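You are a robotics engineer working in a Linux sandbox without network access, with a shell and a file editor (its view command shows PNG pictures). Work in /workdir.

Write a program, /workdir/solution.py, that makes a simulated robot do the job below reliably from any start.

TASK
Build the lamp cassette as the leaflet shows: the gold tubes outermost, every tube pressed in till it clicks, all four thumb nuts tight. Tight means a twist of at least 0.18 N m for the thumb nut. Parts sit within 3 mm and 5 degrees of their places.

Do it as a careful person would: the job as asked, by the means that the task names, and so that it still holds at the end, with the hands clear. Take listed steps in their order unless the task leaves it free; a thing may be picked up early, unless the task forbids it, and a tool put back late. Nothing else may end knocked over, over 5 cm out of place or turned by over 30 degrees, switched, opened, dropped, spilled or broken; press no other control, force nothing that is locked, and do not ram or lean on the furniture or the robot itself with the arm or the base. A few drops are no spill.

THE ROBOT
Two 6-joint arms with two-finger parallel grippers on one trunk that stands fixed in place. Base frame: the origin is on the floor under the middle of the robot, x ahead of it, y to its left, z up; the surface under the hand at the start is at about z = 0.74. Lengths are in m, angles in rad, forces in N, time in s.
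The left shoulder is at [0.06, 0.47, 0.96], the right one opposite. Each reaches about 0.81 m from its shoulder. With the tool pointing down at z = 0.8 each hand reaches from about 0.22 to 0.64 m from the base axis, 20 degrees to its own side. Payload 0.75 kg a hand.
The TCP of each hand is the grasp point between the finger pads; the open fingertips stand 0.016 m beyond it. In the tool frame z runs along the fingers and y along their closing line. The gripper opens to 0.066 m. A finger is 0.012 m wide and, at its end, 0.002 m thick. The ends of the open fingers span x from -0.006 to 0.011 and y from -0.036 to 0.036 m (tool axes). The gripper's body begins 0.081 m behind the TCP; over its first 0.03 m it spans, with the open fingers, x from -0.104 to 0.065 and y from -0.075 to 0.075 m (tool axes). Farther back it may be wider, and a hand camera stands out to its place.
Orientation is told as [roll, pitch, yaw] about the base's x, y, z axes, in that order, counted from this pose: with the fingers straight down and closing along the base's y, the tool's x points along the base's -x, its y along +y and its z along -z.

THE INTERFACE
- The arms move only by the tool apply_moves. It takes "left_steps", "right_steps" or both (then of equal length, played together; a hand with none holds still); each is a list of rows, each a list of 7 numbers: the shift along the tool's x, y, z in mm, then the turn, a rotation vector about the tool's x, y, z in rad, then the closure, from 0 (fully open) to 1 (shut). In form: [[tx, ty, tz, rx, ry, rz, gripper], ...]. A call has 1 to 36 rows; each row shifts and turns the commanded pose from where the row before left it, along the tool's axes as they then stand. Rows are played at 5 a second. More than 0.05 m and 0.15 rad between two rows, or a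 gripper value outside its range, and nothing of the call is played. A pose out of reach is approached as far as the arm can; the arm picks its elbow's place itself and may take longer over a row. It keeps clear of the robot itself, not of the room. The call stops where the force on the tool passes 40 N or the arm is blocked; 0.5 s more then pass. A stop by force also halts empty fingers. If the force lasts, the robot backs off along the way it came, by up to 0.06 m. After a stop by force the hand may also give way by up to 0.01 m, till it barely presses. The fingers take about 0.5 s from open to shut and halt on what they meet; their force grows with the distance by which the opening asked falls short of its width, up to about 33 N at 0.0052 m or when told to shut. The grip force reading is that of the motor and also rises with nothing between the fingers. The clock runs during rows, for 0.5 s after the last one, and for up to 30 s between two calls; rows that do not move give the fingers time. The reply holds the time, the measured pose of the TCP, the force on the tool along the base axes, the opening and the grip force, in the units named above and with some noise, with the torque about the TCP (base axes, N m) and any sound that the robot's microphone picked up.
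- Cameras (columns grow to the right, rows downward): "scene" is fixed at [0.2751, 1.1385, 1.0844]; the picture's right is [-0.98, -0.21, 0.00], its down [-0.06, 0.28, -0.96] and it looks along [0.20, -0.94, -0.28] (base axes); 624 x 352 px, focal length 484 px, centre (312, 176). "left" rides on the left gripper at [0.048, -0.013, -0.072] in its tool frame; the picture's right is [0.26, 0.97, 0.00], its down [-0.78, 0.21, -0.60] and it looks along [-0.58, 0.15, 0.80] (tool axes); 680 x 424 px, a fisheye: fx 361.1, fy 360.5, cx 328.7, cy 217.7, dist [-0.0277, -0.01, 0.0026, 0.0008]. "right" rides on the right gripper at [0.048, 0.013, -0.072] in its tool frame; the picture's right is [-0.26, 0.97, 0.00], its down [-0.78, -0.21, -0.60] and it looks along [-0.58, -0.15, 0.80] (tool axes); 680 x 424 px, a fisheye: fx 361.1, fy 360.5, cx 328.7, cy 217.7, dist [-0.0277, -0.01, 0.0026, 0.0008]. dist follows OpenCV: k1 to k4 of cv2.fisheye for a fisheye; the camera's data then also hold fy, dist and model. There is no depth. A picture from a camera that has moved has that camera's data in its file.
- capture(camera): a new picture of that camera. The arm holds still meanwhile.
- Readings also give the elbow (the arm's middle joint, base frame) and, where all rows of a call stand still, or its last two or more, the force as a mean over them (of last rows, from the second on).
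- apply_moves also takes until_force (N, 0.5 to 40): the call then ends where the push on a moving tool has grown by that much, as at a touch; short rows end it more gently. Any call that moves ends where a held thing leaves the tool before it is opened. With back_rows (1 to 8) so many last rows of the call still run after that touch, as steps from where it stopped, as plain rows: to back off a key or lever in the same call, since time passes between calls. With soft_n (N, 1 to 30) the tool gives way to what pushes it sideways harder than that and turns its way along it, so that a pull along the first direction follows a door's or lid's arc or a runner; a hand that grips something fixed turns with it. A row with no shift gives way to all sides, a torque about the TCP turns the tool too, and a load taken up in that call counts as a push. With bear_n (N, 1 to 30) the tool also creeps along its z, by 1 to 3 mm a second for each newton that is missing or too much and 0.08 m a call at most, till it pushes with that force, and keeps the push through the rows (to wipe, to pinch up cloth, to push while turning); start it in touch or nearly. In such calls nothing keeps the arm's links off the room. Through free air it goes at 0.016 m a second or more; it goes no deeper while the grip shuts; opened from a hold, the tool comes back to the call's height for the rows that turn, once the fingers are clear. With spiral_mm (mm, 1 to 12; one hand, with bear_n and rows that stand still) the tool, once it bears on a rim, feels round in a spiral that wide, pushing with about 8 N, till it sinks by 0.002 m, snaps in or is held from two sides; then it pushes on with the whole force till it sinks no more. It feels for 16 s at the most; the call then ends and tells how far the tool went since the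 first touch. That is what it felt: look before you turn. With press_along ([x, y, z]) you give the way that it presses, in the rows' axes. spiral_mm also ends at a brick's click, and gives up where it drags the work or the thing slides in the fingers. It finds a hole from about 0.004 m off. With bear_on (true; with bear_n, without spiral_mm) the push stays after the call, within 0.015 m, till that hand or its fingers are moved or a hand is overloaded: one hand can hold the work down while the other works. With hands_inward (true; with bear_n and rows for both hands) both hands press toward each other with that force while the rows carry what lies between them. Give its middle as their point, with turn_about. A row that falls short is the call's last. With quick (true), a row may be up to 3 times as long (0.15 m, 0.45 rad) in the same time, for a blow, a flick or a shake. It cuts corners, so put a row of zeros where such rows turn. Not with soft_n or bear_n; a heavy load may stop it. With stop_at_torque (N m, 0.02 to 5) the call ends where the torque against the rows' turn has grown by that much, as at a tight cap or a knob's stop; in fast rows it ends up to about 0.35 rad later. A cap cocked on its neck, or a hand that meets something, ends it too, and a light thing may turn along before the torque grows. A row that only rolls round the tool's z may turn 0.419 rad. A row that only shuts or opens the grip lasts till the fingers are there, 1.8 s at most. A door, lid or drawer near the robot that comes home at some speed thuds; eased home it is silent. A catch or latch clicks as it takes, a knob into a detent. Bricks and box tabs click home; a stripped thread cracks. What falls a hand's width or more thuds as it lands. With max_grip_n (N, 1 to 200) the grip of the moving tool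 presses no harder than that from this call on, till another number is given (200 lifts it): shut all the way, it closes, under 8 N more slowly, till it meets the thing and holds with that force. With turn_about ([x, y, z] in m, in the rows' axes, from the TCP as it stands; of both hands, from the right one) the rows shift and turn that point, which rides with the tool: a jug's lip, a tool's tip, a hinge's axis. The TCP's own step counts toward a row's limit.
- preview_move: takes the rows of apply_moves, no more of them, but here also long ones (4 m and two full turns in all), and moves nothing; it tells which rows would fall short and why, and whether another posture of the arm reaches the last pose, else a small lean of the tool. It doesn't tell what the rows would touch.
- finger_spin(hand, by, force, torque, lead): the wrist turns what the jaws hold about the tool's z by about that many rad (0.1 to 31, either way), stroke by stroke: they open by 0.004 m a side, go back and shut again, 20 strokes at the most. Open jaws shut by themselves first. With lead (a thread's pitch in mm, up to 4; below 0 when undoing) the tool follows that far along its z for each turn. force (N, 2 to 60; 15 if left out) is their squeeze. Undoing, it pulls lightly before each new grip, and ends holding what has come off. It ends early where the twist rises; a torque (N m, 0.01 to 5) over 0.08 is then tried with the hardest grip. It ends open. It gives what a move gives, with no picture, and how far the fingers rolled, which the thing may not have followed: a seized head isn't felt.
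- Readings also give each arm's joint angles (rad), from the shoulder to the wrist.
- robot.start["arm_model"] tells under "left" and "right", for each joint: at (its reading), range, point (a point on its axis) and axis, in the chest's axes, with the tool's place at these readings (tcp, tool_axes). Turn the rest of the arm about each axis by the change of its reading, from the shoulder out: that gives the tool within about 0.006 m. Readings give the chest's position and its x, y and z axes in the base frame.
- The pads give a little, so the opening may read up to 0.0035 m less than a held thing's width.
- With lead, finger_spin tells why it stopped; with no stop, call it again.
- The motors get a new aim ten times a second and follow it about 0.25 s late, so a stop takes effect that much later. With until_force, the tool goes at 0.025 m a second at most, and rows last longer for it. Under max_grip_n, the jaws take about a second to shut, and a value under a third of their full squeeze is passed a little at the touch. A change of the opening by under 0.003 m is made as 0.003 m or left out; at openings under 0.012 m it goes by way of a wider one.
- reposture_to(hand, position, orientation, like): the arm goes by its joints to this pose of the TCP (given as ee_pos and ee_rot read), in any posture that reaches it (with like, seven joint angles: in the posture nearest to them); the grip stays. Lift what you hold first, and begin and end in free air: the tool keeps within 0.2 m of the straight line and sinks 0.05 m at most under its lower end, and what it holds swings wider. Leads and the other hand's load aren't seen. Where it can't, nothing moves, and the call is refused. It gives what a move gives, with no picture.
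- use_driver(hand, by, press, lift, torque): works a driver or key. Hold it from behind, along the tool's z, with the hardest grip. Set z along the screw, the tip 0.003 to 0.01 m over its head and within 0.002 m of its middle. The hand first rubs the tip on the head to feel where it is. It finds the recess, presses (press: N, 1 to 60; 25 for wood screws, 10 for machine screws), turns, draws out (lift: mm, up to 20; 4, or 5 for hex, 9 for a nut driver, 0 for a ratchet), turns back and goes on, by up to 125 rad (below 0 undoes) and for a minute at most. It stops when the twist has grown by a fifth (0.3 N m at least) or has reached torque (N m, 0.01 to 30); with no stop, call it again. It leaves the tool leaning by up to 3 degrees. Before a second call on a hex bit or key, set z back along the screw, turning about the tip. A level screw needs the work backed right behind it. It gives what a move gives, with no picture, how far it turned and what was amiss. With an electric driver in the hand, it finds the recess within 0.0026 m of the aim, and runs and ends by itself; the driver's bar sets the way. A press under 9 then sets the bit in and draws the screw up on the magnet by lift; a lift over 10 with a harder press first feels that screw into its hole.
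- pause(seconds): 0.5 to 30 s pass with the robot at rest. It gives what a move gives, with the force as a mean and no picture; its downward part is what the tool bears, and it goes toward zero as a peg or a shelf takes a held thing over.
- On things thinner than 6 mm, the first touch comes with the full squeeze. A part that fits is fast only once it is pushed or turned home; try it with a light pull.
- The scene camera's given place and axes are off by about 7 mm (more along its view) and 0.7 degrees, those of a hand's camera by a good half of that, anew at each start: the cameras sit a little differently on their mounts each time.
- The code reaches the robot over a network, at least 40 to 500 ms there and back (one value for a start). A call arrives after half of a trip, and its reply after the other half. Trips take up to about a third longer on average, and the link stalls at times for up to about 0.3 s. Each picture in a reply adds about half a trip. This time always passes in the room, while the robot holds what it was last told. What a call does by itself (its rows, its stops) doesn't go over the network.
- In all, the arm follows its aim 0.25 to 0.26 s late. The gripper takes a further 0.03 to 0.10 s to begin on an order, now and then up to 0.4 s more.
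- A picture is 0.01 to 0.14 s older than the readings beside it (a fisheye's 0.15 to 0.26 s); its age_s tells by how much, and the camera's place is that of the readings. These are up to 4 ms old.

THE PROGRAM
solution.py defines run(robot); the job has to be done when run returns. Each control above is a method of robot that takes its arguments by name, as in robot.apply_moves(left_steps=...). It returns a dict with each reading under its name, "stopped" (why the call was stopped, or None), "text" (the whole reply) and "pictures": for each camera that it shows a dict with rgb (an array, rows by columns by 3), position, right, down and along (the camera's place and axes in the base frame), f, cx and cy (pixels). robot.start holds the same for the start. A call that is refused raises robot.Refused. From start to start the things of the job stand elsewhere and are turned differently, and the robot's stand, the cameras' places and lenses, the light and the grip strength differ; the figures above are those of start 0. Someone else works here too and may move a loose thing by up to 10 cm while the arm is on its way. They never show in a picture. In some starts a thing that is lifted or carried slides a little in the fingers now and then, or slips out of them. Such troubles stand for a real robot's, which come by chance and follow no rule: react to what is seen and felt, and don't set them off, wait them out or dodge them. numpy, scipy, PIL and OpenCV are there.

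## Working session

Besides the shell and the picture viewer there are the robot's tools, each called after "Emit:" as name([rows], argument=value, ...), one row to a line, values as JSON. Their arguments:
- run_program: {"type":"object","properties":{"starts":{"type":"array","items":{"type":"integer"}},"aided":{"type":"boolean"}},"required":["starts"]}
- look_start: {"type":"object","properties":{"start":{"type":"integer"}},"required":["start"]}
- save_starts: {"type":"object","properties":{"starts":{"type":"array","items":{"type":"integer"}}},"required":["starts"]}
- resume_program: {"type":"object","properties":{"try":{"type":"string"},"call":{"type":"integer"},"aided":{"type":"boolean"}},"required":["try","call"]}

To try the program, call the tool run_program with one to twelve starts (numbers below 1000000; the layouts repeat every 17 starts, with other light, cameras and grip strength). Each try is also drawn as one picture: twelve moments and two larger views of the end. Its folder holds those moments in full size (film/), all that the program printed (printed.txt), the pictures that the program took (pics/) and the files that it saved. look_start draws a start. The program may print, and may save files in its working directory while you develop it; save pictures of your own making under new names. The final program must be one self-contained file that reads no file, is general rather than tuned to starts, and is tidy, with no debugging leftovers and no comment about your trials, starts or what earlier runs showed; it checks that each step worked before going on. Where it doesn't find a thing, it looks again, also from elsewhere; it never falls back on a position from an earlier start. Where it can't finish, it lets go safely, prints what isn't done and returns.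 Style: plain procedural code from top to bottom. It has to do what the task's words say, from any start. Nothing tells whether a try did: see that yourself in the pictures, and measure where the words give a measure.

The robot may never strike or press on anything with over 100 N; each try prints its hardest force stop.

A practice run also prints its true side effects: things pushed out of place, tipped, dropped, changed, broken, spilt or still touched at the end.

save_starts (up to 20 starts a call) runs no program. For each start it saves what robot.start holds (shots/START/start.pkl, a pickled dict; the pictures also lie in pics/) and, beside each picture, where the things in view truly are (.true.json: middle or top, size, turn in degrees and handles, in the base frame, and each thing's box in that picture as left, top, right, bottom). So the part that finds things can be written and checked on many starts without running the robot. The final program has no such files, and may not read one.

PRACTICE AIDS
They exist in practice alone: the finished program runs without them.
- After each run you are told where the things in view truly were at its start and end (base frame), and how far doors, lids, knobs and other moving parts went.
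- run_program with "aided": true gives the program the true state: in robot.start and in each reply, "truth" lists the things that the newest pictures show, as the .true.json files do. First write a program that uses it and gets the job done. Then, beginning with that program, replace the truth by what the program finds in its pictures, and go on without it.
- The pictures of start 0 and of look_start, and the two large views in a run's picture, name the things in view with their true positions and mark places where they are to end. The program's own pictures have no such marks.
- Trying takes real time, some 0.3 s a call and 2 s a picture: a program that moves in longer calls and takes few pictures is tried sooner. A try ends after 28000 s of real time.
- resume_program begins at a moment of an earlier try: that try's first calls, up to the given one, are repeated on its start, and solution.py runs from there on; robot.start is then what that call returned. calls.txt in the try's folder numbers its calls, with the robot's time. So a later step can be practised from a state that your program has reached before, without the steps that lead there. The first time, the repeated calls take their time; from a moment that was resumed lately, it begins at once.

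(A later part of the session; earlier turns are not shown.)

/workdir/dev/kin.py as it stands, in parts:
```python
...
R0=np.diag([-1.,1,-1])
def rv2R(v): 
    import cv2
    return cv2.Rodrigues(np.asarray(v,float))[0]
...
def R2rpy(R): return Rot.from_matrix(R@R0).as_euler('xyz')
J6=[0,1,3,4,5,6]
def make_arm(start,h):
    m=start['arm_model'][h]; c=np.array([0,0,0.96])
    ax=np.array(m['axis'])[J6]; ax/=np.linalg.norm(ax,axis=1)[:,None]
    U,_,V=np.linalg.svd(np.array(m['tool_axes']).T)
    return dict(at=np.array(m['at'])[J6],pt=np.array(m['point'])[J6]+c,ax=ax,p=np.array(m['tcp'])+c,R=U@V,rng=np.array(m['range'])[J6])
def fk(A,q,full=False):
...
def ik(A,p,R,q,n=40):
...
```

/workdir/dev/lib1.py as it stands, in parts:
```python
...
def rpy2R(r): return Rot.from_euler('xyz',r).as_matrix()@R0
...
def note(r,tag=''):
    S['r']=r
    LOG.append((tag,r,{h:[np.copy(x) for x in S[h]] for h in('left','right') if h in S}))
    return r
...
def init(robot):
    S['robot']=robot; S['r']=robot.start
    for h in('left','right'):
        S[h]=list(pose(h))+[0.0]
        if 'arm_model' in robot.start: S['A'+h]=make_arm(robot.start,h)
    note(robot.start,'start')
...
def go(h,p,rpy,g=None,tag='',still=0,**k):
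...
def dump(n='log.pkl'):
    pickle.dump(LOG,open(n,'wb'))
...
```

```bash
cd /workdir; cat > dev/t3.py <<'E'
import sys; sys.path.insert(0,'dev')
from kin import *
import pickle
np.set_printoptions(precision=4,suppress=True,linewidth=200)
L=pickle.load(open('runs/004_start15/log.pkl','rb'))
h=sys.argv[1]
A=make_arm(L[0][1],h)
p0,Rr0=L[0][2][h][:2]
print(p0,R2rpy(Rr0))
E=R0@Rr0.T
# initial command: straight down; sag only in shoulder/elbow/wrist
qp=None
for t,r,c in L:
    if h+'_ee_pos' not in r: continue
    q=np.array(r[h+'_joint angles'])[J6]
    pc=p0+np.array([0.001,-0.0003,0.005])+E@(c[h][0]-p0)
    qc,e=ik(A,pc,E@c[h][1],q)
    if qp is None or np.abs(qc-qp).max()>1e-3:
        p,R,J,P,W=fk(A,q,True)
        F=np.array(r[h+'_ft_force']);T=np.array(r[h+'_torque'])
        tau=np.r_[np.cross(W[:3],P[4]-P[:3])@F,W[3:]@T]
        print(t.ljust(3),'dq',' '.join('%5.0f'%x for x in (qc-(qc if qp is None else qp))*1000),' err',' '.join('%5.1f'%x for x in (q-qc)*1000),' tau',' '.join('%5.2f'%x for x in tau),' q',' '.join('%5.2f'%x for x in q[[1,2,4]]))
    qp=qc
E
python3 dev/t3.py left| sed -n '1,24p;38,58p'
```

```text
[0.3277 0.3784 1.0473] [ 0.004  0.009 -0.002]
start dq     0     0     0     0     0     0  err   0.7   2.9  13.3  -0.2  -8.8  -0.5  tau  0.03  0.46  0.48  0.03 -0.03  0.02  q -0.24  1.88  1.52
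H   dq   457   670  -860   221   388   513  err   2.3 -10.8  42.7  -6.4 -24.6  -7.5  tau -0.37 -1.80  1.67 -0.08 -0.25  0.02  q  0.41  1.04  1.89
H   dq   184  -257   669  -226  -618   132  err  -1.0  36.3   0.3  -4.3  -1.4   0.5  tau -0.04  2.75 -1.66  0.06  0.25 -0.01  q  0.20  1.67  1.29
H   dq   -68   304  -744    35   739  -859  err   5.8  -6.5  32.7  -1.9 -14.3   5.5  tau  0.10 -1.43  1.75  0.01 -0.28  0.06  q  0.46  0.96  2.02
H   dq     9  -379   846   -35  -765    -0  err  -0.8  33.7   9.1  -0.2 -10.7   0.5  tau -0.24  2.21 -1.47  0.08  0.23  0.05  q  0.12  1.78  1.26
H   dq    93   264  -661  -170   648  -716  err   1.8  -0.8  25.6   1.6 -15.2   4.7  tau -0.17 -1.55  1.90  0.04 -0.29  0.02  q  0.35  1.14  1.90
H   dq  -179  -259   654   170  -647  -139  err  13.4  38.2  -5.5  -7.3   1.9  14.8  tau -0.18  2.30 -1.65 -0.03  0.26  0.03  q  0.13  1.76  1.27
H   dq   225    78  -390  -288   406  -524  err   2.4  -0.0  19.4   1.2  -6.2   4.6  tau -0.39 -1.64  1.97  0.05 -0.26 -0.00  q  0.17  1.40  1.67
H   dq  -276    -6   292   288  -381  -257  err   6.3  14.7   0.7  -4.5  -7.0   6.9  tau  0.44 -0.30 -1.87 -0.08  0.25 -0.01  q  0.18  1.67  1.29
H   dq   185   258  -668   -78   703  1261  err   4.8  -6.1  30.1  -8.8 -12.0  -1.0  tau  0.28 -1.08  2.12 -0.05 -0.26 -0.00  q  0.42  1.03  1.99
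H   dq   -93  -343   784    77  -732   -69  err  11.0  28.1   8.4  -5.2  -3.2   7.3  tau  0.34  2.37 -1.61 -0.07  0.23  0.01  q  0.11  1.79  1.26
H   dq   -24   387  -855   142   737   816  err   8.6  -9.6  34.7  -9.8 -19.2  -1.1  tau -0.19 -0.75  2.10 -0.05 -0.25 -0.01  q  0.46  0.96  1.99
H   dq   105  -348   805  -142  -725    65  err   2.3  34.9   3.4  -0.2  -1.3   3.7  tau -0.05  2.68 -1.65  0.08  0.24  0.02  q  0.15  1.74  1.28
H   dq  -210   224  -608   281   503   631  err   6.1  -6.9  28.0  -6.9 -17.0  -6.5  tau -0.03 -1.26  2.01 -0.04 -0.28 -0.01  q  0.34  1.15  1.77
H   dq   237  -125   471  -281  -465   196  err   0.7  35.9   3.4  -2.4  -3.9  -1.7  tau -0.40  2.40 -1.81  0.11  0.25  0.03  q  0.26  1.60  1.31
H   dq  -274     2  -289   303   275   233  err   7.0  25.3   6.1  -7.9  -0.5  -0.4  tau  0.11  1.43  2.14 -0.08 -0.27 -0.01  q  0.25  1.31  1.59
H   dq   259    63   194  -302  -245   252  err   8.1   1.9   1.5  -5.5  -1.6   7.9  tau -0.37 -1.86 -1.87  0.06  0.27 -0.00  q  0.29  1.50  1.35
H   dq  -246  -229    29   233     4   395  err   8.3  29.1   7.6  -6.1  -5.0   4.2  tau  0.29  2.76 -0.89 -0.04 -0.02  0.01  q  0.08  1.54  1.35
H   dq   198   290  -121  -232    27   227  err   0.3   6.4  18.7  -2.7 -13.5  -2.8  tau -0.49 -1.19  2.28  0.03 -0.28 -0.02  q  0.35  1.43  1.36
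H   dq  -200   -73  -175   300   292 -1047  err   6.1  18.3  23.9  -5.7  -8.1   4.7  tau -0.04  1.47  1.83 -0.09 -0.25  0.01  q  0.29  1.26  1.66
H   dq   257   -13   304  -300  -334   235  err  -4.7  12.8   9.6  -0.5  -7.8  -7.0  tau -0.21  0.44 -1.83  0.07  0.30 -0.01  q  0.27  1.55  1.33
    dq  -101    16   121     1  -137  -801  err   9.7   0.4   2.6  -5.0  -2.4  16.0  tau  0.14 -1.58 -1.79 -0.05  0.28  0.02  q  0.28  1.66  1.20
Hc  dq  -240   158    10     2  -168  -241  err   2.2  -0.3  19.6  -3.1  -9.1   5.0  tau  0.27 -1.79  1.09 -0.07  0.29 -0.03  q  0.43  1.69  1.02
Hc  dq   -59   314  -479     2   165  -630  err   5.7   4.8  17.2  -2.6 -15.7  13.0  tau  0.35 -1.28  2.04 -0.04 -0.27 -0.03  q  0.37  1.80  0.97
    dq  -193  -345   119     2   226 -1194  err   5.4  31.5   4.4  -2.8 -11.8  15.4  tau  0.22  2.50 -1.20  0.06 -0.27  0.05  q  0.06  1.90  1.20
T   dq  -454   -73    75    28    95  -463  err  15.5  20.2  18.7   0.3 -23.3  15.3  tau  0.59  2.77 -1.12  0.10 -0.28  0.09  q -0.03  1.99  1.28
T   dq   -47   276    82    -0  -358   -55  err   7.0   2.0  10.2  -1.3 -16.7   8.6  tau  0.35 -1.67 -1.22  0.02  0.28  0.01  q  0.23  2.06  0.93
T   dq    40  -245  -119    67   319   826  err  -1.4  20.2  31.5   0.9 -16.7  -4.7  tau -0.31  2.67  2.08 -0.10 -0.27 -0.07  q  0.00  1.97  1.25
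T   dq   -86   223   154    15  -368  -125  err   0.2  -4.9  15.5  -1.3 -14.5   1.5  tau  0.27 -1.96 -2.08 -0.05  0.26 -0.01  q  0.20  2.10  0.89
T   dq    61  -207  -174     1   300   862  err  -2.9  24.7  18.5  -2.4  -5.5  -3.7  tau -0.33  2.33  2.09  0.07 -0.29 -0.01  q  0.02  1.93  1.19
T   dq   -77   164   239    34  -392  -137  err  -0.8  -8.5  11.8   4.3 -11.5  -2.7  tau  0.30 -1.70 -1.52 -0.08  0.25 -0.05  q  0.15  2.17  0.80
T   dq   109  -212  -182  -117   499 -1371  err  -3.5  22.2  24.7   2.3 -13.3   7.3  tau -0.10  2.19  2.20  0.10 -0.26  0.04  q -0.03  2.00  1.29
T   dq   -47   276    82    -0  -358   -55  err   1.0   2.0  10.2   2.7 -13.7   4.6  tau  0.32 -1.92 -1.93  0.06  0.29  0.06  q  0.23  2.06  0.94
T   dq    30  -303   -51   -81   340  -736  err  -2.3  21.1  22.5  -0.0 -10.3   7.7  tau -0.48  2.60  2.28  0.04 -0.28  0.07  q -0.05  2.03  1.28
T   dq    20   292    69    -9  -359    43  err  -1.8  -3.6   9.4  -2.7 -13.1   2.6  tau -0.19 -1.89 -1.81  0.06  0.26  0.00  q  0.21  2.08  0.92
T   dq   -50  -297   -62   -38   294  -825  err   7.3  17.9  24.9   0.0 -12.2  13.0  tau  0.60  2.36  1.27  0.04  0.07  0.04  q -0.06  2.04  1.21
T   dq    78   260   120   -24  -370   127  err  -1.6 -11.2  16.9   0.4 -13.0   6.9  tau -0.08 -1.77 -1.84  0.07  0.29  0.00  q  0.17  2.15  0.84
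    dq    -5  -328    78   129   220  1478  err  -5.2  19.6  11.8  -0.0 -15.2  -9.5  tau  0.19  2.46 -1.13 -0.07 -0.25 -0.03  q -0.13  2.22  1.06
N   dq   128  1008 -1124    74   302   107  err  -5.7 -11.5  42.7  -3.3 -26.4  -7.1  tau  0.32 -1.78  1.75 -0.09 -0.29 -0.07  q  0.85  1.13  1.35
N   dq    33  -177   321   -75  -331   854  err  -3.8  43.8   8.3  -2.9  -7.2   0.4  tau -0.31  3.38 -1.31  0.08  0.29  0.02  q  0.73  1.41  1.04
N   dq    74  -153   331  -245  -430  -544  err  -2.5  42.6   1.6  -9.0  -0.5  17.4  tau -0.43  2.82 -1.63  0.13  0.26  0.13  q  0.57  1.74  0.61
    dq  -285  -469   225   247   497  -468  err  -1.3  28.9   8.8  -2.5 -17.6  -3.5  tau  0.03  2.67 -1.34 -0.03 -0.22  0.01  q  0.09  1.97  1.09
C   dq  -589   157  -192   -35   131  -576  err  -7.5  -1.9  29.2   1.5 -20.9  -5.4  tau  0.05 -1.43  2.11  0.13 -0.28  0.05  q  0.21  1.80  1.22
C   dq   -22   168   112    41  -373   -40  err  -5.1  -0.9   7.1   5.0 -10.0  -3.5  tau -0.05 -1.75 -1.58 -0.05  0.30 -0.02  q  0.38  1.89  0.86
```

```bash
cd /workdir; cat dev/lib1.py > solution.py; cat >> solution.py <<'E'
def run(robot):
    init(robot)
    go('right',[0.30,-0.35,1.0],[0,0,0])
    P=np.array([0.42,0.12,0.88]); Z=[0,0,0]
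    go('left',P,Z,tag='A')
    for i in range(4): go('left',P,Z,tag='zero')
    for k,n in enumerate('xyz'):
        d=np.eye(3)[k]
        for i in range(3):
            go('left',P+0.05*d,Z,tag='big'+n); go('left',P,Z,tag='big'+n)
    for i in range(3):
        go('left',P,[0,0,1.0],tag='rot'); go('left',P,Z,tag='rot')
    for i in range(3):
        go('left',P+[-0.05,0.1,0.05],[0,0,1.0],tag='rotmv'); go('left',P,Z,tag='rotmv')
    for k,n,st in((1,'y',0.001),(0,'x',0.002),(2,'z',0.003)):
        d=np.eye(3)[k]
        for i in list(range(1,13))+list(range(11,-1,-1)):
            go('left',P+st*i*d,Z,tag='small'+n)
    for i in range(3): note(robot.pause(seconds=3),'pause')
    dump()
E
cat > dev/t4.py <<'E'
import sys; sys.path.insert(0,'dev')
from kin import *
import pickle
np.set_printoptions(precision=4,suppress=True,linewidth=200)
L=pickle.load(open(f'runs/{sys.argv[1]}/log.pkl','rb'))
h='left'
A=make_arm(L[0][1],h)
qp=None
for t,r,c in L[2:]:
    if h+'_ee_pos' not in r: continue
    q=np.array(r[h+'_joint angles'])[J6]
    q,_=ik(A,np.array(r[h+'_ee_pos']),rpy2R(r[h+'_ee_rot']),q)
    qc,e=ik(A,c[h][0],c[h][1],q)
    if qp is None: qp=qc; q0=qc
    p,R,J,P,W=fk(A,q,True)
    F=np.array(r[h+'_ft_force']);T=np.array(r[h+'_torque'])
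    tau=np.r_[np.cross(W[:3],P[4]-P[:3])@F,W[3:]@T]
    f=lambda a,s='%5.0f':' '.join(s%x for x in a)
    print(t.ljust(6),'qc',f((qc-q0)[:3]*1000),' err',f((q-qc)*1000,'%5.1f'),' tau',f(tau[:3],'%5.2f'),' p',f((p-L[2][2][h][0])*1000,'%5.1f'))
    qp=qc
E
```

```text
(no output)
```

Emit:
run_program(starts=[3])

```text
start 3: the program ran to its end; ended at 140 s after 111 calls; force stops 0; side effects: none; picture: runs/005_start3/film.png
truly, at the start (base frame, m): cassette housing middle [0.46, 0.1, 0.771], turned -90.0 degrees; wire guard middle [0.534, -0.183, 0.753], turned 8.0 degrees; end cover middle [0.529, 0.506, 0.75], turned -93.0 degrees; end cover middle [0.387, -0.359, 0.75], turned 87.0 degrees; gold quartz tube middle [0.413, 0.354, 0.761], turned -90.0 degrees; ruby quartz tube middle [0.379, 0.354, 0.761], turned -90.0 degrees; ruby quartz tube middle [0.447, 0.354, 0.761], turned -90.0 degrees; ruby quartz tube middle [0.549, 0.353, 0.761], turned -90.0 degrees; ruby quartz tube middle [0.481, 0.354, 0.761], turned -90.0 degrees; gold quartz tube middle [0.515, 0.353, 0.761], turned -90.0 degrees; thumb nut middle [0.309, 0.302, 0.749], turned -147.0 degrees; thumb nut middle [0.366, 0.566, 0.749], turned -167.0 degrees; thumb nut middle [0.366, 0.493, 0.749], turned 148.0 degrees; thumb nut middle [0.637, 0.094, 0.749], turned -39.0 degrees; lamp cradle middle [0.465, 0.354, 0.749], turned -90.0 degrees
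truly, at the end (base frame, m): cassette housing middle [0.46, 0.1, 0.771], turned -90.0 degrees; wire guard middle [0.534, -0.183, 0.753], turned 8.0 degrees; end cover middle [0.529, 0.506, 0.75], turned -93.0 degrees; end cover middle [0.387, -0.359, 0.75], turned 87.0 degrees; gold quartz tube middle [0.413, 0.354, 0.761], turned -90.0 degrees; ruby quartz tube middle [0.379, 0.354, 0.761], turned -90.0 degrees; ruby quartz tube middle [0.447, 0.354, 0.761], turned -90.0 degrees; ruby quartz tube middle [0.549, 0.353, 0.761], turned -90.0 degrees; ruby quartz tube middle [0.481, 0.354, 0.761], turned -90.0 degrees; gold quartz tube middle [0.515, 0.353, 0.761], turned -90.0 degrees; thumb nut middle [0.309, 0.302, 0.749], turned -147.0 degrees; thumb nut middle [0.366, 0.566, 0.749], turned -167.0 degrees; thumb nut middle [0.366, 0.493, 0.749], turned 148.0 degrees; thumb nut middle [0.637, 0.094, 0.749], turned -39.0 degrees; lamp cradle middle [0.465, 0.354, 0.749], turned -90.0 degrees; cassette leaflet middle [0.797, 0.108, 0.873], turned -92.0 degrees
 -0.02] F [4.3, -2.7, -7.2] w 0.066 None []
smallz t 109.6 cmd [0.42  0.12  0.892] err [ -1.7   4.1 -20.3] [ 1.89  1.32 -0.02] F [0.5, -0.2, -7.6] w 0.066 None []
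smallz t 110.5 cmd [0.42  0.12  0.895] err [ -2.1   4.5 -20.4] [ 2.01  1.43 -0.03] F [-1.6, 2.6, -8.1] w 0.066 None []
smallz t 111.5 cmd [0.42  0.12  0.898] err [ -1.9   4.5 -20.5] [ 2.01  1.32 -0.02] F [-2.8, 2.6, -7.4] w 0.066 None []
smallz t 112.4 cmd [0.42  0.12  0.901] err [ -2.3   4.6 -20.8] [ 2.01  1.32 -0.02] F [-1.5, 2.9, -8.5] w 0.066 None []
smallz t 113.3 cmd [0.42  0.12  0.904] err [ -1.5   3.7 -19.7] [ 1.89  1.32 -0.02] F [-1.8, 3.0, -7.3] w 0.066 None []
smallz t 114.2 cmd [0.42  0.12  0.907] err [ -1.9   3.3 -20.3] [ 1.89  1.32 -0.02] F [0.0, 0.2, -7.1] w 0.066 None []
smallz t 115.2 cmd [0.42 0.12 0.91] err [ -1.9   3.7 -20.6] [ 2.01  1.37 -0.02] F [-1.8, 2.3, -8.1] w 0.066 None []
smallz t 116.2 cmd [0.42  0.12  0.913] err [ -1.8   3.6 -20.4] [ 2.01  1.37 -0.02] F [-3.1, 2.4, -8.4] w 0.066 None []
smallz t 117.1 cmd [0.42  0.12  0.916] err [ -1.6   3.4 -20.2] [ 2.01  1.37 -0.02] F [-3.1, 2.3, -7.3] w 0.066 None []
smallz t 118.1 cmd [0.42  0.12  0.913] err [ -1.1   2.7 -15.9] [ 1.89  1.2  -0.02] F [9.3, -10.2, -2.2] w 0.066 None []
smallz t 119.0 cmd [0.42 0.12 0.91] err [  0.1   1.8 -12.7] [ 1.49  0.92 -0.01] F [10.5, -10.4, -0.3] w 0.066 None []
smallz t 119.9 cmd [0.42  0.12  0.907] err [ 0.9  1.  -9.7] [ 1.2   0.57 -0.01] F [10.3, -10.5, 1.1] w 0.066 None []
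smallz t 120.8 cmd [0.42  0.12  0.904] err [ 1.5  0.3 -7.5] [ 0.97  0.4  -0.  ] F [11.0, -10.7, 2.5] w 0.066 None []
smallz t 121.7 cmd [0.42  0.12  0.901] err [ 1.2  0.5 -6.5] [ 1.03  0.29 -0.  ] F [8.8, -10.4, 1.9] w 0.066 None []
smallz t 122.7 cmd [0.42  0.12  0.898] err [ 1.2  0.7 -5.8] [ 0.92  0.23 -0.  ] F [10.1, -10.3, 2.1] w 0.066 None []
smallz t 123.6 cmd [0.42  0.12  0.895] err [ 1.   0.8 -4.6] [ 0.69  0.06 -0.  ] F [9.7, -8.2, 1.5] w 0.066 None []
smallz t 124.5 cmd [0.42  0.12  0.892] err [ 1.4  0.3 -2. ] [ 0.57 -0.11  0.  ] F [3.5, -5.3, 3.9] w 0.066 None []
smallz t 125.5 cmd [0.42  0.12  0.889] err [ 2.2 -0.6  0.5] [ 0.4  -0.29  0.  ] F [5.7, -6.2, 4.2] w 0.066 None []
smallz t 126.4 cmd [0.42  0.12  0.886] err [ 1.9 -0.3  1.7] [ 0.29 -0.4   0.  ] F [4.6, -6.2, 4.3] w 0.066 None []
smallz t 127.3 cmd [0.42  0.12  0.883] err [2.1 0.  2.8] [ 0.23 -0.52  0.  ] F [5.1, -3.9, 5.3] w 0.066 None []
smallz t 128.2 cmd [0.42 0.12 0.88] err [ 2.5 -0.4  4.3] [ 0.11 -0.57  0.  ] F [4.7, -3.7, 5.8] w 0.066 None []
```

```bash
cd /workdir; python3 dev/t4.py 005_start3
```

```text
A      qc     0     0     0  err  -2.3  -1.5  -0.6  -5.3   6.9   0.4  tau -0.26 -0.87  2.51  p   0.7   2.3   0.9
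zero   qc     0    -0     0  err  -2.1   1.9  -4.4  -5.3   7.4   0.6  tau -0.29 -1.30  2.11  p   1.2   1.7   0.3
zero   qc     0    -0     0  err  -1.9   2.5  -5.9  -5.3   8.2   0.7  tau -0.17 -1.44  1.81  p   1.3   1.5   0.4
zero   qc     0    -0     0  err  -1.2   2.2  -5.6  -6.7   6.8   1.9  tau -0.15 -1.17  1.73  p   1.4   1.3   0.5
zero   qc     0    -0     0  err  -1.2   2.5  -6.6  -6.7   7.5   1.9  tau -0.11 -1.42  1.44  p   1.5   1.2   0.6
bigx   qc   -65   141  -254  err   2.1  -3.8   8.7  -5.4  -0.4   6.2  tau -0.12 -1.52  2.03  p  48.5   1.2  -0.5
bigx   qc     0    -0     0  err  -1.4  43.0 -20.9  -5.7  12.5   2.2  tau  0.59  2.81 -1.57  p   1.2   1.3 -15.7
bigx   qc   -65   141  -254  err   3.9  -1.7   3.8  -5.4   2.5   9.0  tau  0.07 -1.65  1.91  p  48.3   0.1  -0.2
bigx   qc     0    -0     0  err  -4.0  43.6 -21.2  -5.8  12.2  -0.4  tau -0.06  3.04 -1.56  p   2.2   2.2 -15.9
bigx   qc   -65   141  -254  err   0.4   2.5  -0.6  -5.4   2.6   4.6  tau  0.69 -1.80  1.88  p  50.1   1.0  -1.2
bigx   qc     0    -0     0  err  -5.1  46.6 -25.2  -5.8  13.2  -1.5  tau -0.38  3.15 -1.44  p   3.1   2.1 -16.3
bigy   qc   -77  -110   191  err   2.2  42.1 -19.9  -3.8  10.9   8.4  tau -0.23  2.21 -1.85  p   0.2  49.4 -14.3
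bigy   qc    -0    -0     0  err  -3.4  -3.5  10.1  -5.3  -1.7   0.3  tau  0.00 -1.64  2.31  p   0.2   3.6  -1.1
bigy   qc   -77  -110   191  err   3.9  35.4 -15.3  -5.9  12.0  11.0  tau  0.10  2.83 -1.69  p  -0.9  49.8 -12.4
bigy   qc    -0    -0     0  err  -2.3  -4.8  13.0  -5.3  -3.4   1.4  tau -0.01 -0.98  2.40  p  -0.5   3.5  -1.3
bigy   qc   -77  -110   191  err   1.2  40.9 -17.8  -5.2   8.5   8.1  tau  0.42  2.61 -1.91  p   0.6  50.0 -14.3
bigy   qc    -0    -0     0  err  -3.1  -2.5   6.9  -6.8   1.9   1.0  tau -1.18 -1.26  2.12  p   0.4   3.6  -0.7
bigz   qc     0   -47   -91  err  -2.5  42.8   3.3  -5.7  -1.6   1.2  tau -0.42  3.56  2.47  p   0.0   3.3  27.6
bigz   qc     0    -0     0  err  -2.0   2.7 -21.9  -6.6  15.6   2.0  tau  0.07 -2.71 -2.27  p   3.8  -0.5   4.9
bigz   qc     0   -47   -91  err  -1.6  44.0   1.8  -5.7  -1.4   1.0  tau  0.23  3.71  2.61  p  -0.1   2.8  27.4
bigz   qc     0    -0     0  err  -1.1   1.1 -18.5  -6.6  13.7   2.9  tau  0.14 -1.63 -1.69  p   3.1  -0.5   4.7
bigz   qc    -0   -47   -91  err  -0.5  37.3   9.1  -7.0  -3.3   4.5  tau  0.30  3.04  2.18  p  -1.2   3.4  28.7
bigz   qc     0    -0     0  err  -1.0  -3.0 -14.0  -6.6  13.4   3.1  tau  0.25 -2.07 -1.88  p   2.4   0.1   5.5
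rot    qc     0    -1     1  err  -1.0   3.4  -7.3  -5.6   3.0  -2.2  tau -0.30 -0.98 -1.68  p   2.0   0.2   0.4
rot    qc    -0    -0     0  err   0.4   2.1  -4.0  -5.2   4.0   5.1  tau  0.34 -0.98 -0.18  p   0.7   0.4   0.1
rot    qc     0    -1     1  err   0.2   2.5  -4.1  -5.0   3.5  -3.2  tau  0.10 -1.23  0.22  p   0.8   0.4  -0.1
rot    qc    -0    -0     0  err  -0.6   3.2  -3.5  -5.2   2.4  11.1  tau  0.06 -1.01 -0.29  p   1.1   0.7  -0.6
rot    qc     0    -1     1  err  -0.1   4.4  -5.4  -6.8   4.3  -0.9  tau -0.53 -1.31 -0.12  p   1.2   0.7  -0.7
rot    qc    -0    -0     0  err   0.0   4.9  -4.4  -4.5   0.9   8.4  tau -0.08 -0.80 -0.94  p   1.1   0.1  -1.2
rotmv  qc   -93  -390   448  err   1.3  30.9 -14.7  -3.6   0.2  -2.3  tau -0.04  2.96 -1.39  p -47.2  97.9  41.7
rotmv  qc    -0    -0     0  err  -1.5  -4.8  10.0  -6.0  -3.7  11.5  tau -0.11 -1.39  2.29  p  -0.0   2.6  -0.4
rotmv  qc   -93  -390   448  err   5.8  28.6 -14.6  -7.8   2.8   0.9  tau  0.09  2.33 -1.60  p -48.2  97.4  42.6
rotmv  qc     0    -0     0  err  -1.6  -0.3   0.2  -6.8   6.4   7.6  tau -0.22 -1.60  2.09  p   0.5   2.4   0.1
rotmv  qc   -93  -390   448  err   7.0  27.8  -8.7  -6.9   4.7   4.7  tau  0.42  2.67 -1.65  p -50.3  98.3  41.3
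rotmv  qc    -0    -0     0  err  -1.7  -2.1   4.5  -8.2  -0.3   5.9  tau -0.33 -1.67  2.09  p   0.9   2.5  -0.2
smally qc    -1    -2     4  err  -0.1   2.5  -3.6  -8.2   3.2   6.5  tau -0.10 -1.50  2.02  p   1.3   2.0  -0.2
smally qc    -3    -5     9  err   0.9   5.2  -8.2  -8.2   4.9   5.5  tau  0.20 -1.37  0.89  p   1.5   2.1  -0.3
smally qc    -4    -7    13  err   2.3   7.6 -12.4  -8.2   6.8   6.9  tau  0.23 -1.12 -0.27  p   1.5   2.1  -0.3
smally qc    -6   -10    17  err   1.5  10.3 -13.5  -8.3   8.0   4.2  tau  0.20 -0.69 -2.00  p   1.7   3.5  -1.3
smally qc    -7   -12    21  err   3.2  13.0 -17.2  -9.8  10.4   6.4  tau -0.27 -0.94 -2.08  p   1.6   3.8  -1.6
smally qc    -9   -14    25  err   2.7  16.2 -14.8  -7.7   8.3   5.2  tau  0.25  0.11 -1.65  p   1.1   5.1  -3.9
smally qc   -10   -17    29  err   3.1  17.5 -15.3  -9.2   8.9   6.1  tau  0.16  0.31 -1.77  p   1.1   6.2  -4.4
smally qc   -12   -19    34  err   3.3  20.4 -12.6  -9.3   7.5   8.3  tau  0.12  0.96 -1.74  p   0.5   7.7  -6.6
smally qc   -13   -21    38  err   2.2  21.4 -12.9  -8.6   6.1   7.0  tau  0.19  0.62 -2.11  p   1.0   8.8  -7.0
smally qc   -14   -24    42  err   2.8  23.9 -10.0  -8.0   5.8   7.4  tau  0.12  1.21 -1.81  p  -0.0  10.2  -9.0
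smally qc   -16   -26    46  err   4.2  25.9 -13.1  -8.0   6.9   8.8  tau -0.13  1.04 -1.88  p  -0.1  10.3  -9.1
smally qc   -17   -28    50  err   3.0  29.5 -10.1  -8.9   5.2   7.9  tau  0.45  1.57 -1.93  p  -0.2  12.5 -11.7
smally qc   -16   -26    46  err   1.5  26.8  -5.1  -8.9   2.8   6.4  tau  0.13  1.49 -1.09  p  -0.3  12.6 -11.8
smally qc   -14   -24    42  err   0.0  24.4  -1.2  -8.9   1.4   4.9  tau  0.04  1.03  0.06  p  -0.3  12.6 -11.7
smally qc   -13   -21    38  err  -0.9  21.3   3.5 -10.4  -1.7   4.6  tau -0.35  1.69  1.34  p  -0.2  12.5 -11.5
smally qc   -12   -19    34  err  -2.9  17.2   7.1  -9.6  -3.3   2.3  tau -0.39  0.99  2.25  p   0.1  12.4 -10.5
smally qc   -10   -17    29  err  -2.5  16.1   6.8  -8.1  -3.3   0.2  tau -0.51  0.79  2.35  p  -0.1  10.9  -9.9
smally qc    -9   -14    25  err  -1.4  11.7  10.4  -9.4  -6.7   1.7  tau -0.30  0.95  2.71  p  -0.3   9.7  -8.7
smally qc    -7   -12    21  err  -2.4  11.2   3.6  -9.3  -0.9   0.7  tau -0.42  0.21  2.45  p   0.7   8.4  -6.6
smally qc    -6   -10    17  err  -2.4   8.8   6.5  -7.8  -2.7   0.2  tau -0.33 -0.30  2.09  p   0.3   7.4  -6.2
smally qc    -4    -7    13  err  -1.1   5.7   9.5  -9.2  -4.0   1.9  tau -0.54  0.16  2.61  p  -0.2   6.4  -5.5
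smally qc    -3    -5     9  err  -0.0   4.1  10.7  -9.2  -3.7   3.0  tau -0.38 -0.52  2.33  p  -0.8   5.2  -5.1
smally qc    -1    -2     4  err  -1.6   0.3  12.6  -7.6  -5.9   0.9  tau -0.18 -1.50  1.85  p  -0.3   4.4  -3.7
smally qc    -0    -0     0  err  -0.7  -1.2  10.9  -8.3  -4.9   1.9  tau -0.45 -1.06  2.29  p  -0.2   2.9  -2.5
smallx qc    -3     5    -9  err   2.4  -1.6   4.9  -9.0  -2.0   5.2  tau  0.18 -1.09  2.45  p   1.7   1.0  -0.6
smallx qc    -6    10   -18  err   2.9  -4.4  10.5  -9.0  -4.9   7.7  tau -0.12 -1.31  2.27  p   2.9   1.4  -0.8
smallx qc    -8    15   -27  err   3.7  -3.3   7.6  -8.9  -3.0   8.5  tau  0.57 -0.91  2.54  p   4.9   0.8  -0.5
smallx qc   -11    20   -36  err   2.5  -0.9   3.8  -8.9  -1.6   7.2  tau  0.31 -1.41  2.29  p   7.8   0.8  -0.6
smallx qc   -14    25   -45  err   4.1  -1.9   5.9  -8.9  -2.7   8.8  tau  0.66 -1.54  2.25  p   9.0   0.4  -0.7
smallx qc   -16    31   -54  err   1.6  -2.5   9.6  -8.9  -6.0   6.3  tau -0.04 -1.33  2.30  p  11.6   1.6  -1.5
smallx qc   -19    36   -64  err   3.5  -2.7   8.3  -8.9  -4.4   8.2  tau  0.28 -1.52  2.20  p  13.0   0.8  -1.0
smallx qc   -22    41   -73  err   2.1  -5.2  12.8  -8.9  -6.4   6.7  tau  0.42 -1.63  2.14  p  15.0   1.8  -1.0
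smallx qc   -24    47   -83  err   4.0  -4.0  10.2  -8.9  -5.1   8.6  tau  0.16 -1.38  2.26  p  16.6   0.8  -0.9
smallx qc   -27    52   -93  err   3.9  -2.2   7.1  -8.9  -3.8   8.4  tau  0.37 -1.78  2.12  p  19.0   0.5  -0.9
smallx qc   -30    58  -103  err   4.2  -3.8   6.8  -8.9  -1.9   8.6  tau  0.34 -1.64  2.24  p  20.8   0.5   0.0
smallx qc   -32    63  -113  err   3.4  -4.6   8.2  -8.9  -2.6   5.9  tau  0.18 -1.80  1.94  p  22.9   0.9   0.0
smallx qc   -30    58  -103  err   0.6   2.2  -3.6  -8.9   2.5   5.0  tau -0.56 -1.27  0.55  p  23.2   0.8  -0.1
smallx qc   -27    52   -93  err  -2.0   6.3  -4.3  -7.5   2.0   0.1  tau -0.86 -0.54 -1.92  p  21.9   1.6  -2.0
smallx qc   -24    47   -83  err  -3.0  12.2 -11.2  -9.1   4.2  -0.4  tau -0.03 -0.27 -1.73  p  21.2   1.5  -3.1
smallx qc   -22    41   -73  err  -1.8  17.7 -11.6  -9.3   4.8   0.8  tau -0.02  0.22 -1.95  p  18.5   1.4  -5.8
smallx qc   -19    36   -64  err  -3.8  24.5 -15.2  -8.8   8.1  -1.3  tau -0.52  1.11 -1.60  p  17.0   2.2  -8.2
smallx qc   -16    31   -54  err  -2.9  29.5 -12.5  -9.0   7.5  -0.3  tau -0.16  2.04 -1.61  p  13.9   2.6 -11.5
smallx qc   -14    25   -45  err  -2.8  33.0 -10.5  -8.3   7.0  -0.4  tau -0.48  2.32 -1.80  p  11.2   3.0 -13.8
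smallx qc   -11    20   -36  err  -1.0  39.2 -11.5  -9.1   6.8   1.6  tau -0.29  2.66 -1.92  p   8.5   2.6 -16.6
smallx qc    -8    15   -27  err  -1.3  37.4  -8.9  -9.0   3.1   1.3  tau -0.49  3.40 -1.58  p   6.7   2.6 -16.4
smallx qc    -6    10   -18  err  -0.6  40.5 -14.7  -8.8   5.8   2.0  tau -0.51  3.06 -1.56  p   5.1   1.7 -16.3
smallx qc    -3     5    -9  err  -1.5  38.8 -10.7  -8.8   3.6   1.1  tau -0.13  2.83 -1.77  p   3.0   2.4 -16.5
smallx qc     0    -0     0  err  -2.0  37.7  -8.3  -8.7   2.2   0.7  tau  0.20  2.87 -1.69  p   0.9   2.8 -16.6
smallz qc     0    -3    -4  err  -0.8  38.9  -6.1  -7.9  -3.2   1.5  tau -0.06  3.31 -0.58  p   0.7   2.0 -14.8
smallz qc     0    -7    -9  err  -1.1  35.8   0.1  -8.0  -3.5   1.2  tau -0.22  3.26  0.50  p  -0.2   3.1 -12.0
smallz qc     0   -10   -14  err  -0.3  35.0   4.6  -8.7  -5.0   2.1  tau -0.54  4.19  1.54  p  -1.0   3.5  -9.8
smallz qc     0   -13   -19  err  -0.5  36.6   7.0  -8.0  -4.1   1.6  tau -0.10  3.90  2.10  p  -1.7   4.1  -8.3
smallz qc     0   -16   -23  err  -0.5  36.3   7.9  -8.0  -1.9   1.5  tau -0.38  3.76  2.59  p  -2.1   4.5  -5.4
smallz qc     0   -20   -29  err  -0.2  35.5   9.7  -9.4  -4.3   2.2  tau  0.04  3.30  2.47  p  -1.9   4.5  -2.5
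smallz qc    -0   -23   -34  err   0.2  34.1  13.2  -9.4  -6.4   2.5  tau -0.52  3.93  2.71  p  -2.3   4.6   0.2
smallz qc     0   -25   -39  err  -0.2  35.7   6.5  -7.9  -2.7   1.7  tau -0.45  3.28  2.39  p  -1.5   3.7   4.3
smallz qc    -0   -28   -44  err   1.0  35.8   8.3  -7.9  -4.6   2.7  tau -0.07  3.58  2.05  p  -1.9   3.3   6.7
smallz qc    -0   -31   -50  err   0.7  36.2   8.7  -8.6  -3.3   2.5  tau -0.20  3.73  2.58  p  -1.9   3.7   9.4
smallz qc    -0   -34   -56  err   0.7  36.0   8.3  -8.6  -2.7   2.4  tau  0.22  3.74  2.74  p  -1.8   3.6  12.6
smallz qc    -0   -36   -62  err   0.7  36.4   6.9  -8.6  -1.7   2.4  tau  0.26  3.18  2.42  p  -1.6   3.4  15.8
smallz qc    -0   -34   -56  err   1.3  33.0  -2.1  -9.2   7.1   3.1  tau  0.41  3.00 -0.44  p  -1.1   2.7  17.1
smallz qc     0   -31   -50  err   0.3  29.3  -6.9  -7.7   7.2   2.0  tau  0.07  2.18 -1.07  p   0.1   1.8  17.3
smallz qc     0   -28   -44  err   0.5  25.0  -9.9  -8.3   6.7   2.5  tau  0.17  1.46 -1.47  p   0.9   1.0  17.3
smallz qc     0   -25   -39  err   0.4  22.7 -13.5  -7.5   7.7   2.3  tau  0.00  0.83 -1.94  p   1.5   0.3  16.5
smallz qc     0   -23   -34  err   1.4  20.0 -12.3  -9.7   8.4   3.9  tau  0.66  0.86 -1.65  p   1.2   0.5  14.5
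smallz qc     0   -20   -29  err   0.8  17.4 -10.1  -9.0   6.8   3.2  tau  0.17  0.84 -1.81  p   1.2   0.7  12.2
smallz qc     0   -16   -23  err   0.6  11.9  -4.7  -8.2   1.9   2.9  tau -0.45  0.89 -1.52  p   1.0   0.8  10.4
smallz qc     0   -13   -19  err   1.0   8.9  -8.6  -8.9   5.2   3.6  tau  0.68 -1.16 -1.65  p   1.4   0.3  10.0
smallz qc     0   -10   -14  err   1.2   7.5 -14.8  -8.9   8.7   3.7  tau  0.23 -1.03 -1.93  p   2.2  -0.6   9.5
smallz qc     0    -7    -9  err   1.2   2.6 -10.5  -8.9   6.4   3.8  tau  0.62 -1.19 -1.91  p   1.9  -0.3   7.7
smallz qc     0    -3    -4  err   0.7  -0.4  -9.0  -9.6   5.8   3.6  tau -0.38 -1.87 -2.09  p   2.1   0.0   5.8
smallz qc     0    -0     0  err   0.4  -1.7 -12.1  -8.8   8.0   3.2  tau -0.31 -2.18 -2.20  p   2.5  -0.4   4.3
pause  qc     0    -0     0  err   1.0  -1.1  -8.2  -8.9   6.4   3.8  tau  0.05 -2.01 -1.41  p   1.7   0.0   2.9
pause  qc     0    -0     0  err   1.0  -0.2  -6.9  -8.9   5.6   1.8  tau -0.08 -1.43 -0.58  p   1.5   0.2   2.1
pause  qc     0    -0     0  err   1.0   0.1  -5.1  -8.9   3.4   3.8  tau -0.23 -1.51 -0.45  p   1.4   0.3   1.4
```

```bash
cd /workdir; cat > dev/crop.py <<'E'
import sys,cv2,numpy as np
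# crop.py out cols scale gamma file:x0,y0,x1,y1 ...   (coordinates in the picture turned by 180 degrees)
out,cols,sc,gam=sys.argv[1],int(sys.argv[2]),float(sys.argv[3]),float(sys.argv[4])
ims=[]
for a in sys.argv[5:]:
    f,b=a.split(':');x0,y0,x1,y1=map(int,b.split(','))
    im=cv2.imread(f)[::-1,::-1][y0:y1,x0:x1]
    im=(255*(im/255.)**gam).astype(np.uint8)
    im=cv2.resize(im,None,fx=sc,fy=sc,interpolation=cv2.INTER_CUBIC)
    for x in range((x0//20+1)*20,x1,20):
        X=int((x-x0+.5)*sc);cv2.line(im,(X,0),(X,6),(0,255,0));cv2.putText(im,str(x),(X-10,16),0,0.3,(0,255,0))
    for y in range((y0//20+1)*20,y1,20):
        Y=int((y-y0+.5)*sc);cv2.line(im,(0,Y),(6,Y),(0,255,0));cv2.putText(im,str(y),(8,Y+3),0,0.3,(0,255,0))
    ims.append(im)
H=max(i.shape[0] for i in ims);W=max(i.shape[1] for i in ims)
ims=[cv2.copyMakeBorder(i,0,H-i.shape[0],0,W-i.shape[1],0) for i in ims]
while len(ims)%cols: ims.append(ims[0]*0)
cv2.imwrite(out,np.vstack([np.hstack(ims[i:i+cols]) for i in range(0,len(ims),cols)]))
E
D=d/004_start15; python3 dev/crop.py v/a.png 2 3 0.6 $D/026_Hc.png:220,140,440,320 $D/024_Hc.png:70,190,290,370 $D/065_G.png:200,10,420,190 $D/031_Hc.png:230,190,450,370
```

```text
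(no output)
```

View /workdir/v/a.png

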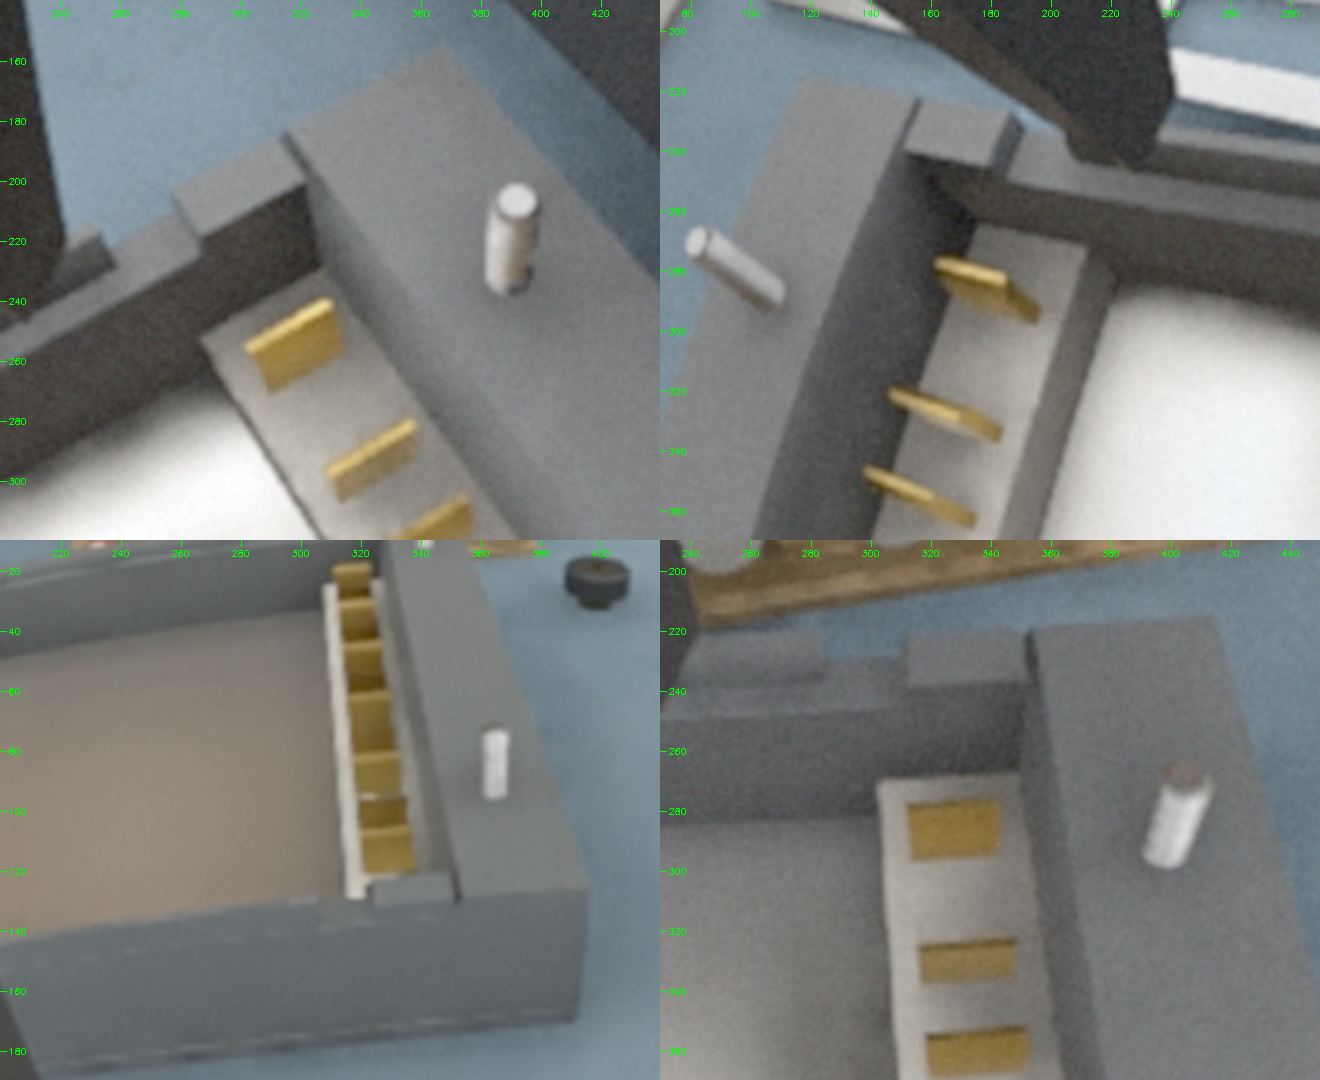

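```bash
cd /workdir; cat > dev/cam.py <<'E'
import numpy as np, cv2, pickle
from kin import *
def view(p):
    R=np.array([p['right'],p['down'],p['along']]).T
    U,_,V=np.linalg.svd(R)
    return dict(R=U@V,c=np.array(p['position'],float),f=np.array([p['f'],p.get('fy',p['f'])]),pp=np.array([p['cx'],p['cy']]),k=np.array(p.get('dist',[0,0,0,0])),fish=p.get('model')=='fisheye',rgb=p['rgb'])
def pix(v,X):
    if not v['fish']: return X[...,:2]/np.maximum(X[...,2:],1e-6)*v['f']+v['pp']
    r=np.hypot(X[...,0],X[...,1])+1e-12; th=np.arctan2(r,X[...,2]); t2=th*th;k=v['k']
    d=th*(1+t2*(k[0]+t2*(k[1]+t2*(k[2]+t2*k[3]))))
    return X[...,:2]*(d/r)[...,None]*v['f']+v['pp']
def rays(v,uv):
    a=(np.asarray(uv,float)-v['pp'])/v['f']
    if not v['fish']:
        X=np.concatenate([a,np.ones_like(a[...,:1])],-1); return X/np.linalg.norm(X,axis=-1,keepdims=True)
    d=np.linalg.norm(a,axis=-1)+1e-12;th=d.copy();k=v['k']
    for i in range(6):
        t2=th*th; th=d/(1+t2*(k[0]+t2*(k[1]+t2*(k[2]+t2*k[3]))))
    return np.concatenate([a*(np.sin(th)/d)[...,None],np.cos(th)[...,None]],-1)
def load(run):
    L=pickle.load(open(f'runs/{run}/log.pkl','rb')); out=[];last=L[0][1]
    for e in L[1:]:
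        tag,r=e[:2]
        if 'left_ee_pos' in r: last=r
        for c,p in r.get('pictures',{}).items():
            v=view(p); v.update(tag=tag,cam=c,r=last,truth=r.get('truth'),cmd=e[2] if len(e)>2 else None); out.append(v)
    return L[0][1],out
E
cat > dev/ba0.py <<'E'
import sys; sys.path.insert(0,'dev')
from cam import *
from scipy.optimize import least_squares
np.set_printoptions(precision=1,suppress=True,linewidth=200)
st,V=load('004_start15')
g=dict(X1=125,X0=97,Y1=112,Y0=103,H=45,SX=110,SY=80,ST=63,PX=80,PH=43,RX=75,RH=15,CX0=78,CX1=93,CH=28,C1=85,C2=68,C3=55,LX=60,LH=44,LY=114)
names=list(g)
obs=[]
def O(i,sx,sy,L):
    for e,uv in L: obs.append((i,sx,sy,e,uv))
O(26,-1,-1,[('X1,Y1,H',(367,155)),('X0,Y1,H',(315,183)),('SX,SY,ST',(392,206)),('SX,SY,H',(389,232)),('X0,Y1,PH',(312,186)),('PX,Y1,PH',(277,204)),('PX,Y0,PH',(286,220)),('X0,Y0,PH',(321,200)),('RX,Y0,RH',(286,252)),('X0,Y0,RH',(326,229)),('CX0,C1,CH',(302,256)),('CX1,C1,CH',(329,240)),('CX0,C1,RH',(309,270)),('CX0,C2,CH',(329,297)),('CX1,C2,CH',(357,281)),('LX,LY,LH',(252,216))])
O(24,1,-1,[('X1,Y1,H',(115,214)),('X0,Y1,H',(156,222)),('SX,SY,ST',(83,270)),('SX,SY,H',(105,288)),('X0,Y1,PH',(157,223)),('PX,Y1,PH',(186,227)),('PX,Y0,PH',(180,244)),('X0,Y0,PH',(151,240)),('RX,Y0,RH',(212,272)),('X0,Y0,RH',(175,265)),('CX1,C1,CH',(162,277)),('CX0,C1,CH',(184,282)),('CX0,C1,RH',(196,296)),('CX1,C2,CH',(146,321)),('CX0,C2,CH',(169,327)),('CX1,C3,CH',(138,347)),('CX0,C3,CH',(161,356))])
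O(24,-1,-1,[('SX,SY,ST',(671,346)),('SX,SY,H',(644,359))])
O(31,1,1,[('X1,Y1,H',(414,215)),('X0,Y1,H',(355,219)),('SX,SY,ST',(404,268)),('SX,SY,H',(398,293)),('X0,Y1,PH',(352,220)),('PX,Y1,PH',(311,221)),('PX,Y0,PH',(312,238)),('X0,Y0,PH',(352,236)),('RX,Y0,RH',(302,270)),('X0,Y0,RH',(348,268)),('CX0,C1,CH',(312,278)),('CX1,C1,CH',(343,277)),('CX0,C1,RH',(313,296)),('CX0,C2,CH',(316,324)),('CX1,C2,CH',(348,323)),('LX,LY,LH',(283,221))])
O(65,1,-1,[('X1,Y1,H',(395,126)),('X1,Y1,0',(392,170)),('SX,SY,ST',(365,73)),('SX,SY,H',(365,94))])
O(65,-1,-1,[('SX,SY,ST',(83,124))])
O(29,1,1,[('SX,SY,ST',(281,49)),('SX,SY,H',(282,65))]);O(29,1,-1,[('SX,SY,ST',(487,68)),('SX,SY,H',(484,83))])
O(29,-1,1,[('SX,SY,ST',(119,302)),('SX,SY,H',(138,318))]);O(29,-1,-1,[('SX,SY,ST',(549,369)),('SX,SY,H',(528,384)),('X1,Y1,H',(603,411))])
ids=sorted({o[0] for o in obs})
Rh=rv2R([0,0,np.radians(-1)]);th=np.array([0.325,0.153,0.74])
def res(x):
    d=dict(zip(names,x[:len(names)]));c=x[len(names):].reshape(-1,6);r=[]
    for i,sx,sy,e,uv in obs:
        v=V[i];k=c[ids.index(i)]
        P=Rh@(np.array(eval(e,{},d))*[sx,sy,1]/1000)+th
        r+=list(pix(v,(rv2R(k[3:]/57.3)@v['R']).T@(P-v['c']-k[:3]/1000))-(np.array([679,423])-uv))
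    return np.r_[r,(c/[10,10,10,4,4,4]).ravel(),(d['X1']-125)*10,(d['ST']-63)*10]
s=least_squares(res,np.r_[list(g.values()),np.zeros(6*len(ids))],loss='soft_l1')
print({n:round(float(a),1) for n,a in zip(names,s.x)});print(s.x[len(names):].reshape(-1,6));print(np.abs(s.fun).max(),s.fun.std())
E
python3 dev/ba0.py
```

```text
{'X1': 125.0, 'X0': 97.6, 'Y1': 116.8, 'Y0': 108.7, 'H': 45.9, 'SX': 110.6, 'SY': 80.8, 'ST': 63.0, 'PX': 81.0, 'PH': 44.4, 'RX': 75.9, 'RH': 19.3, 'CX0': 80.0, 'CX1': 92.6, 'CH': 32.9, 'C1': 96.3, 'C2': 75.6, 'C3': 62.9, 'LX': 69.6, 'LH': 50.7, 'LY': 112.9}
[[  6.5 -11.   -4.9   1.   -3.   -6.6]
 [ -1.4 -15.5  -7.    0.1  -3.3  -6.8]
 [ -4.7  -6.4  -6.6   1.5  -4.4  -6.7]
 [ -7.6  -6.1  -9.4   3.3  -4.8  -6. ]
 [  2.6   0.5   9.3  -2.4   1.6   6.4]]
3.904378338198626 0.9094598579951853
```

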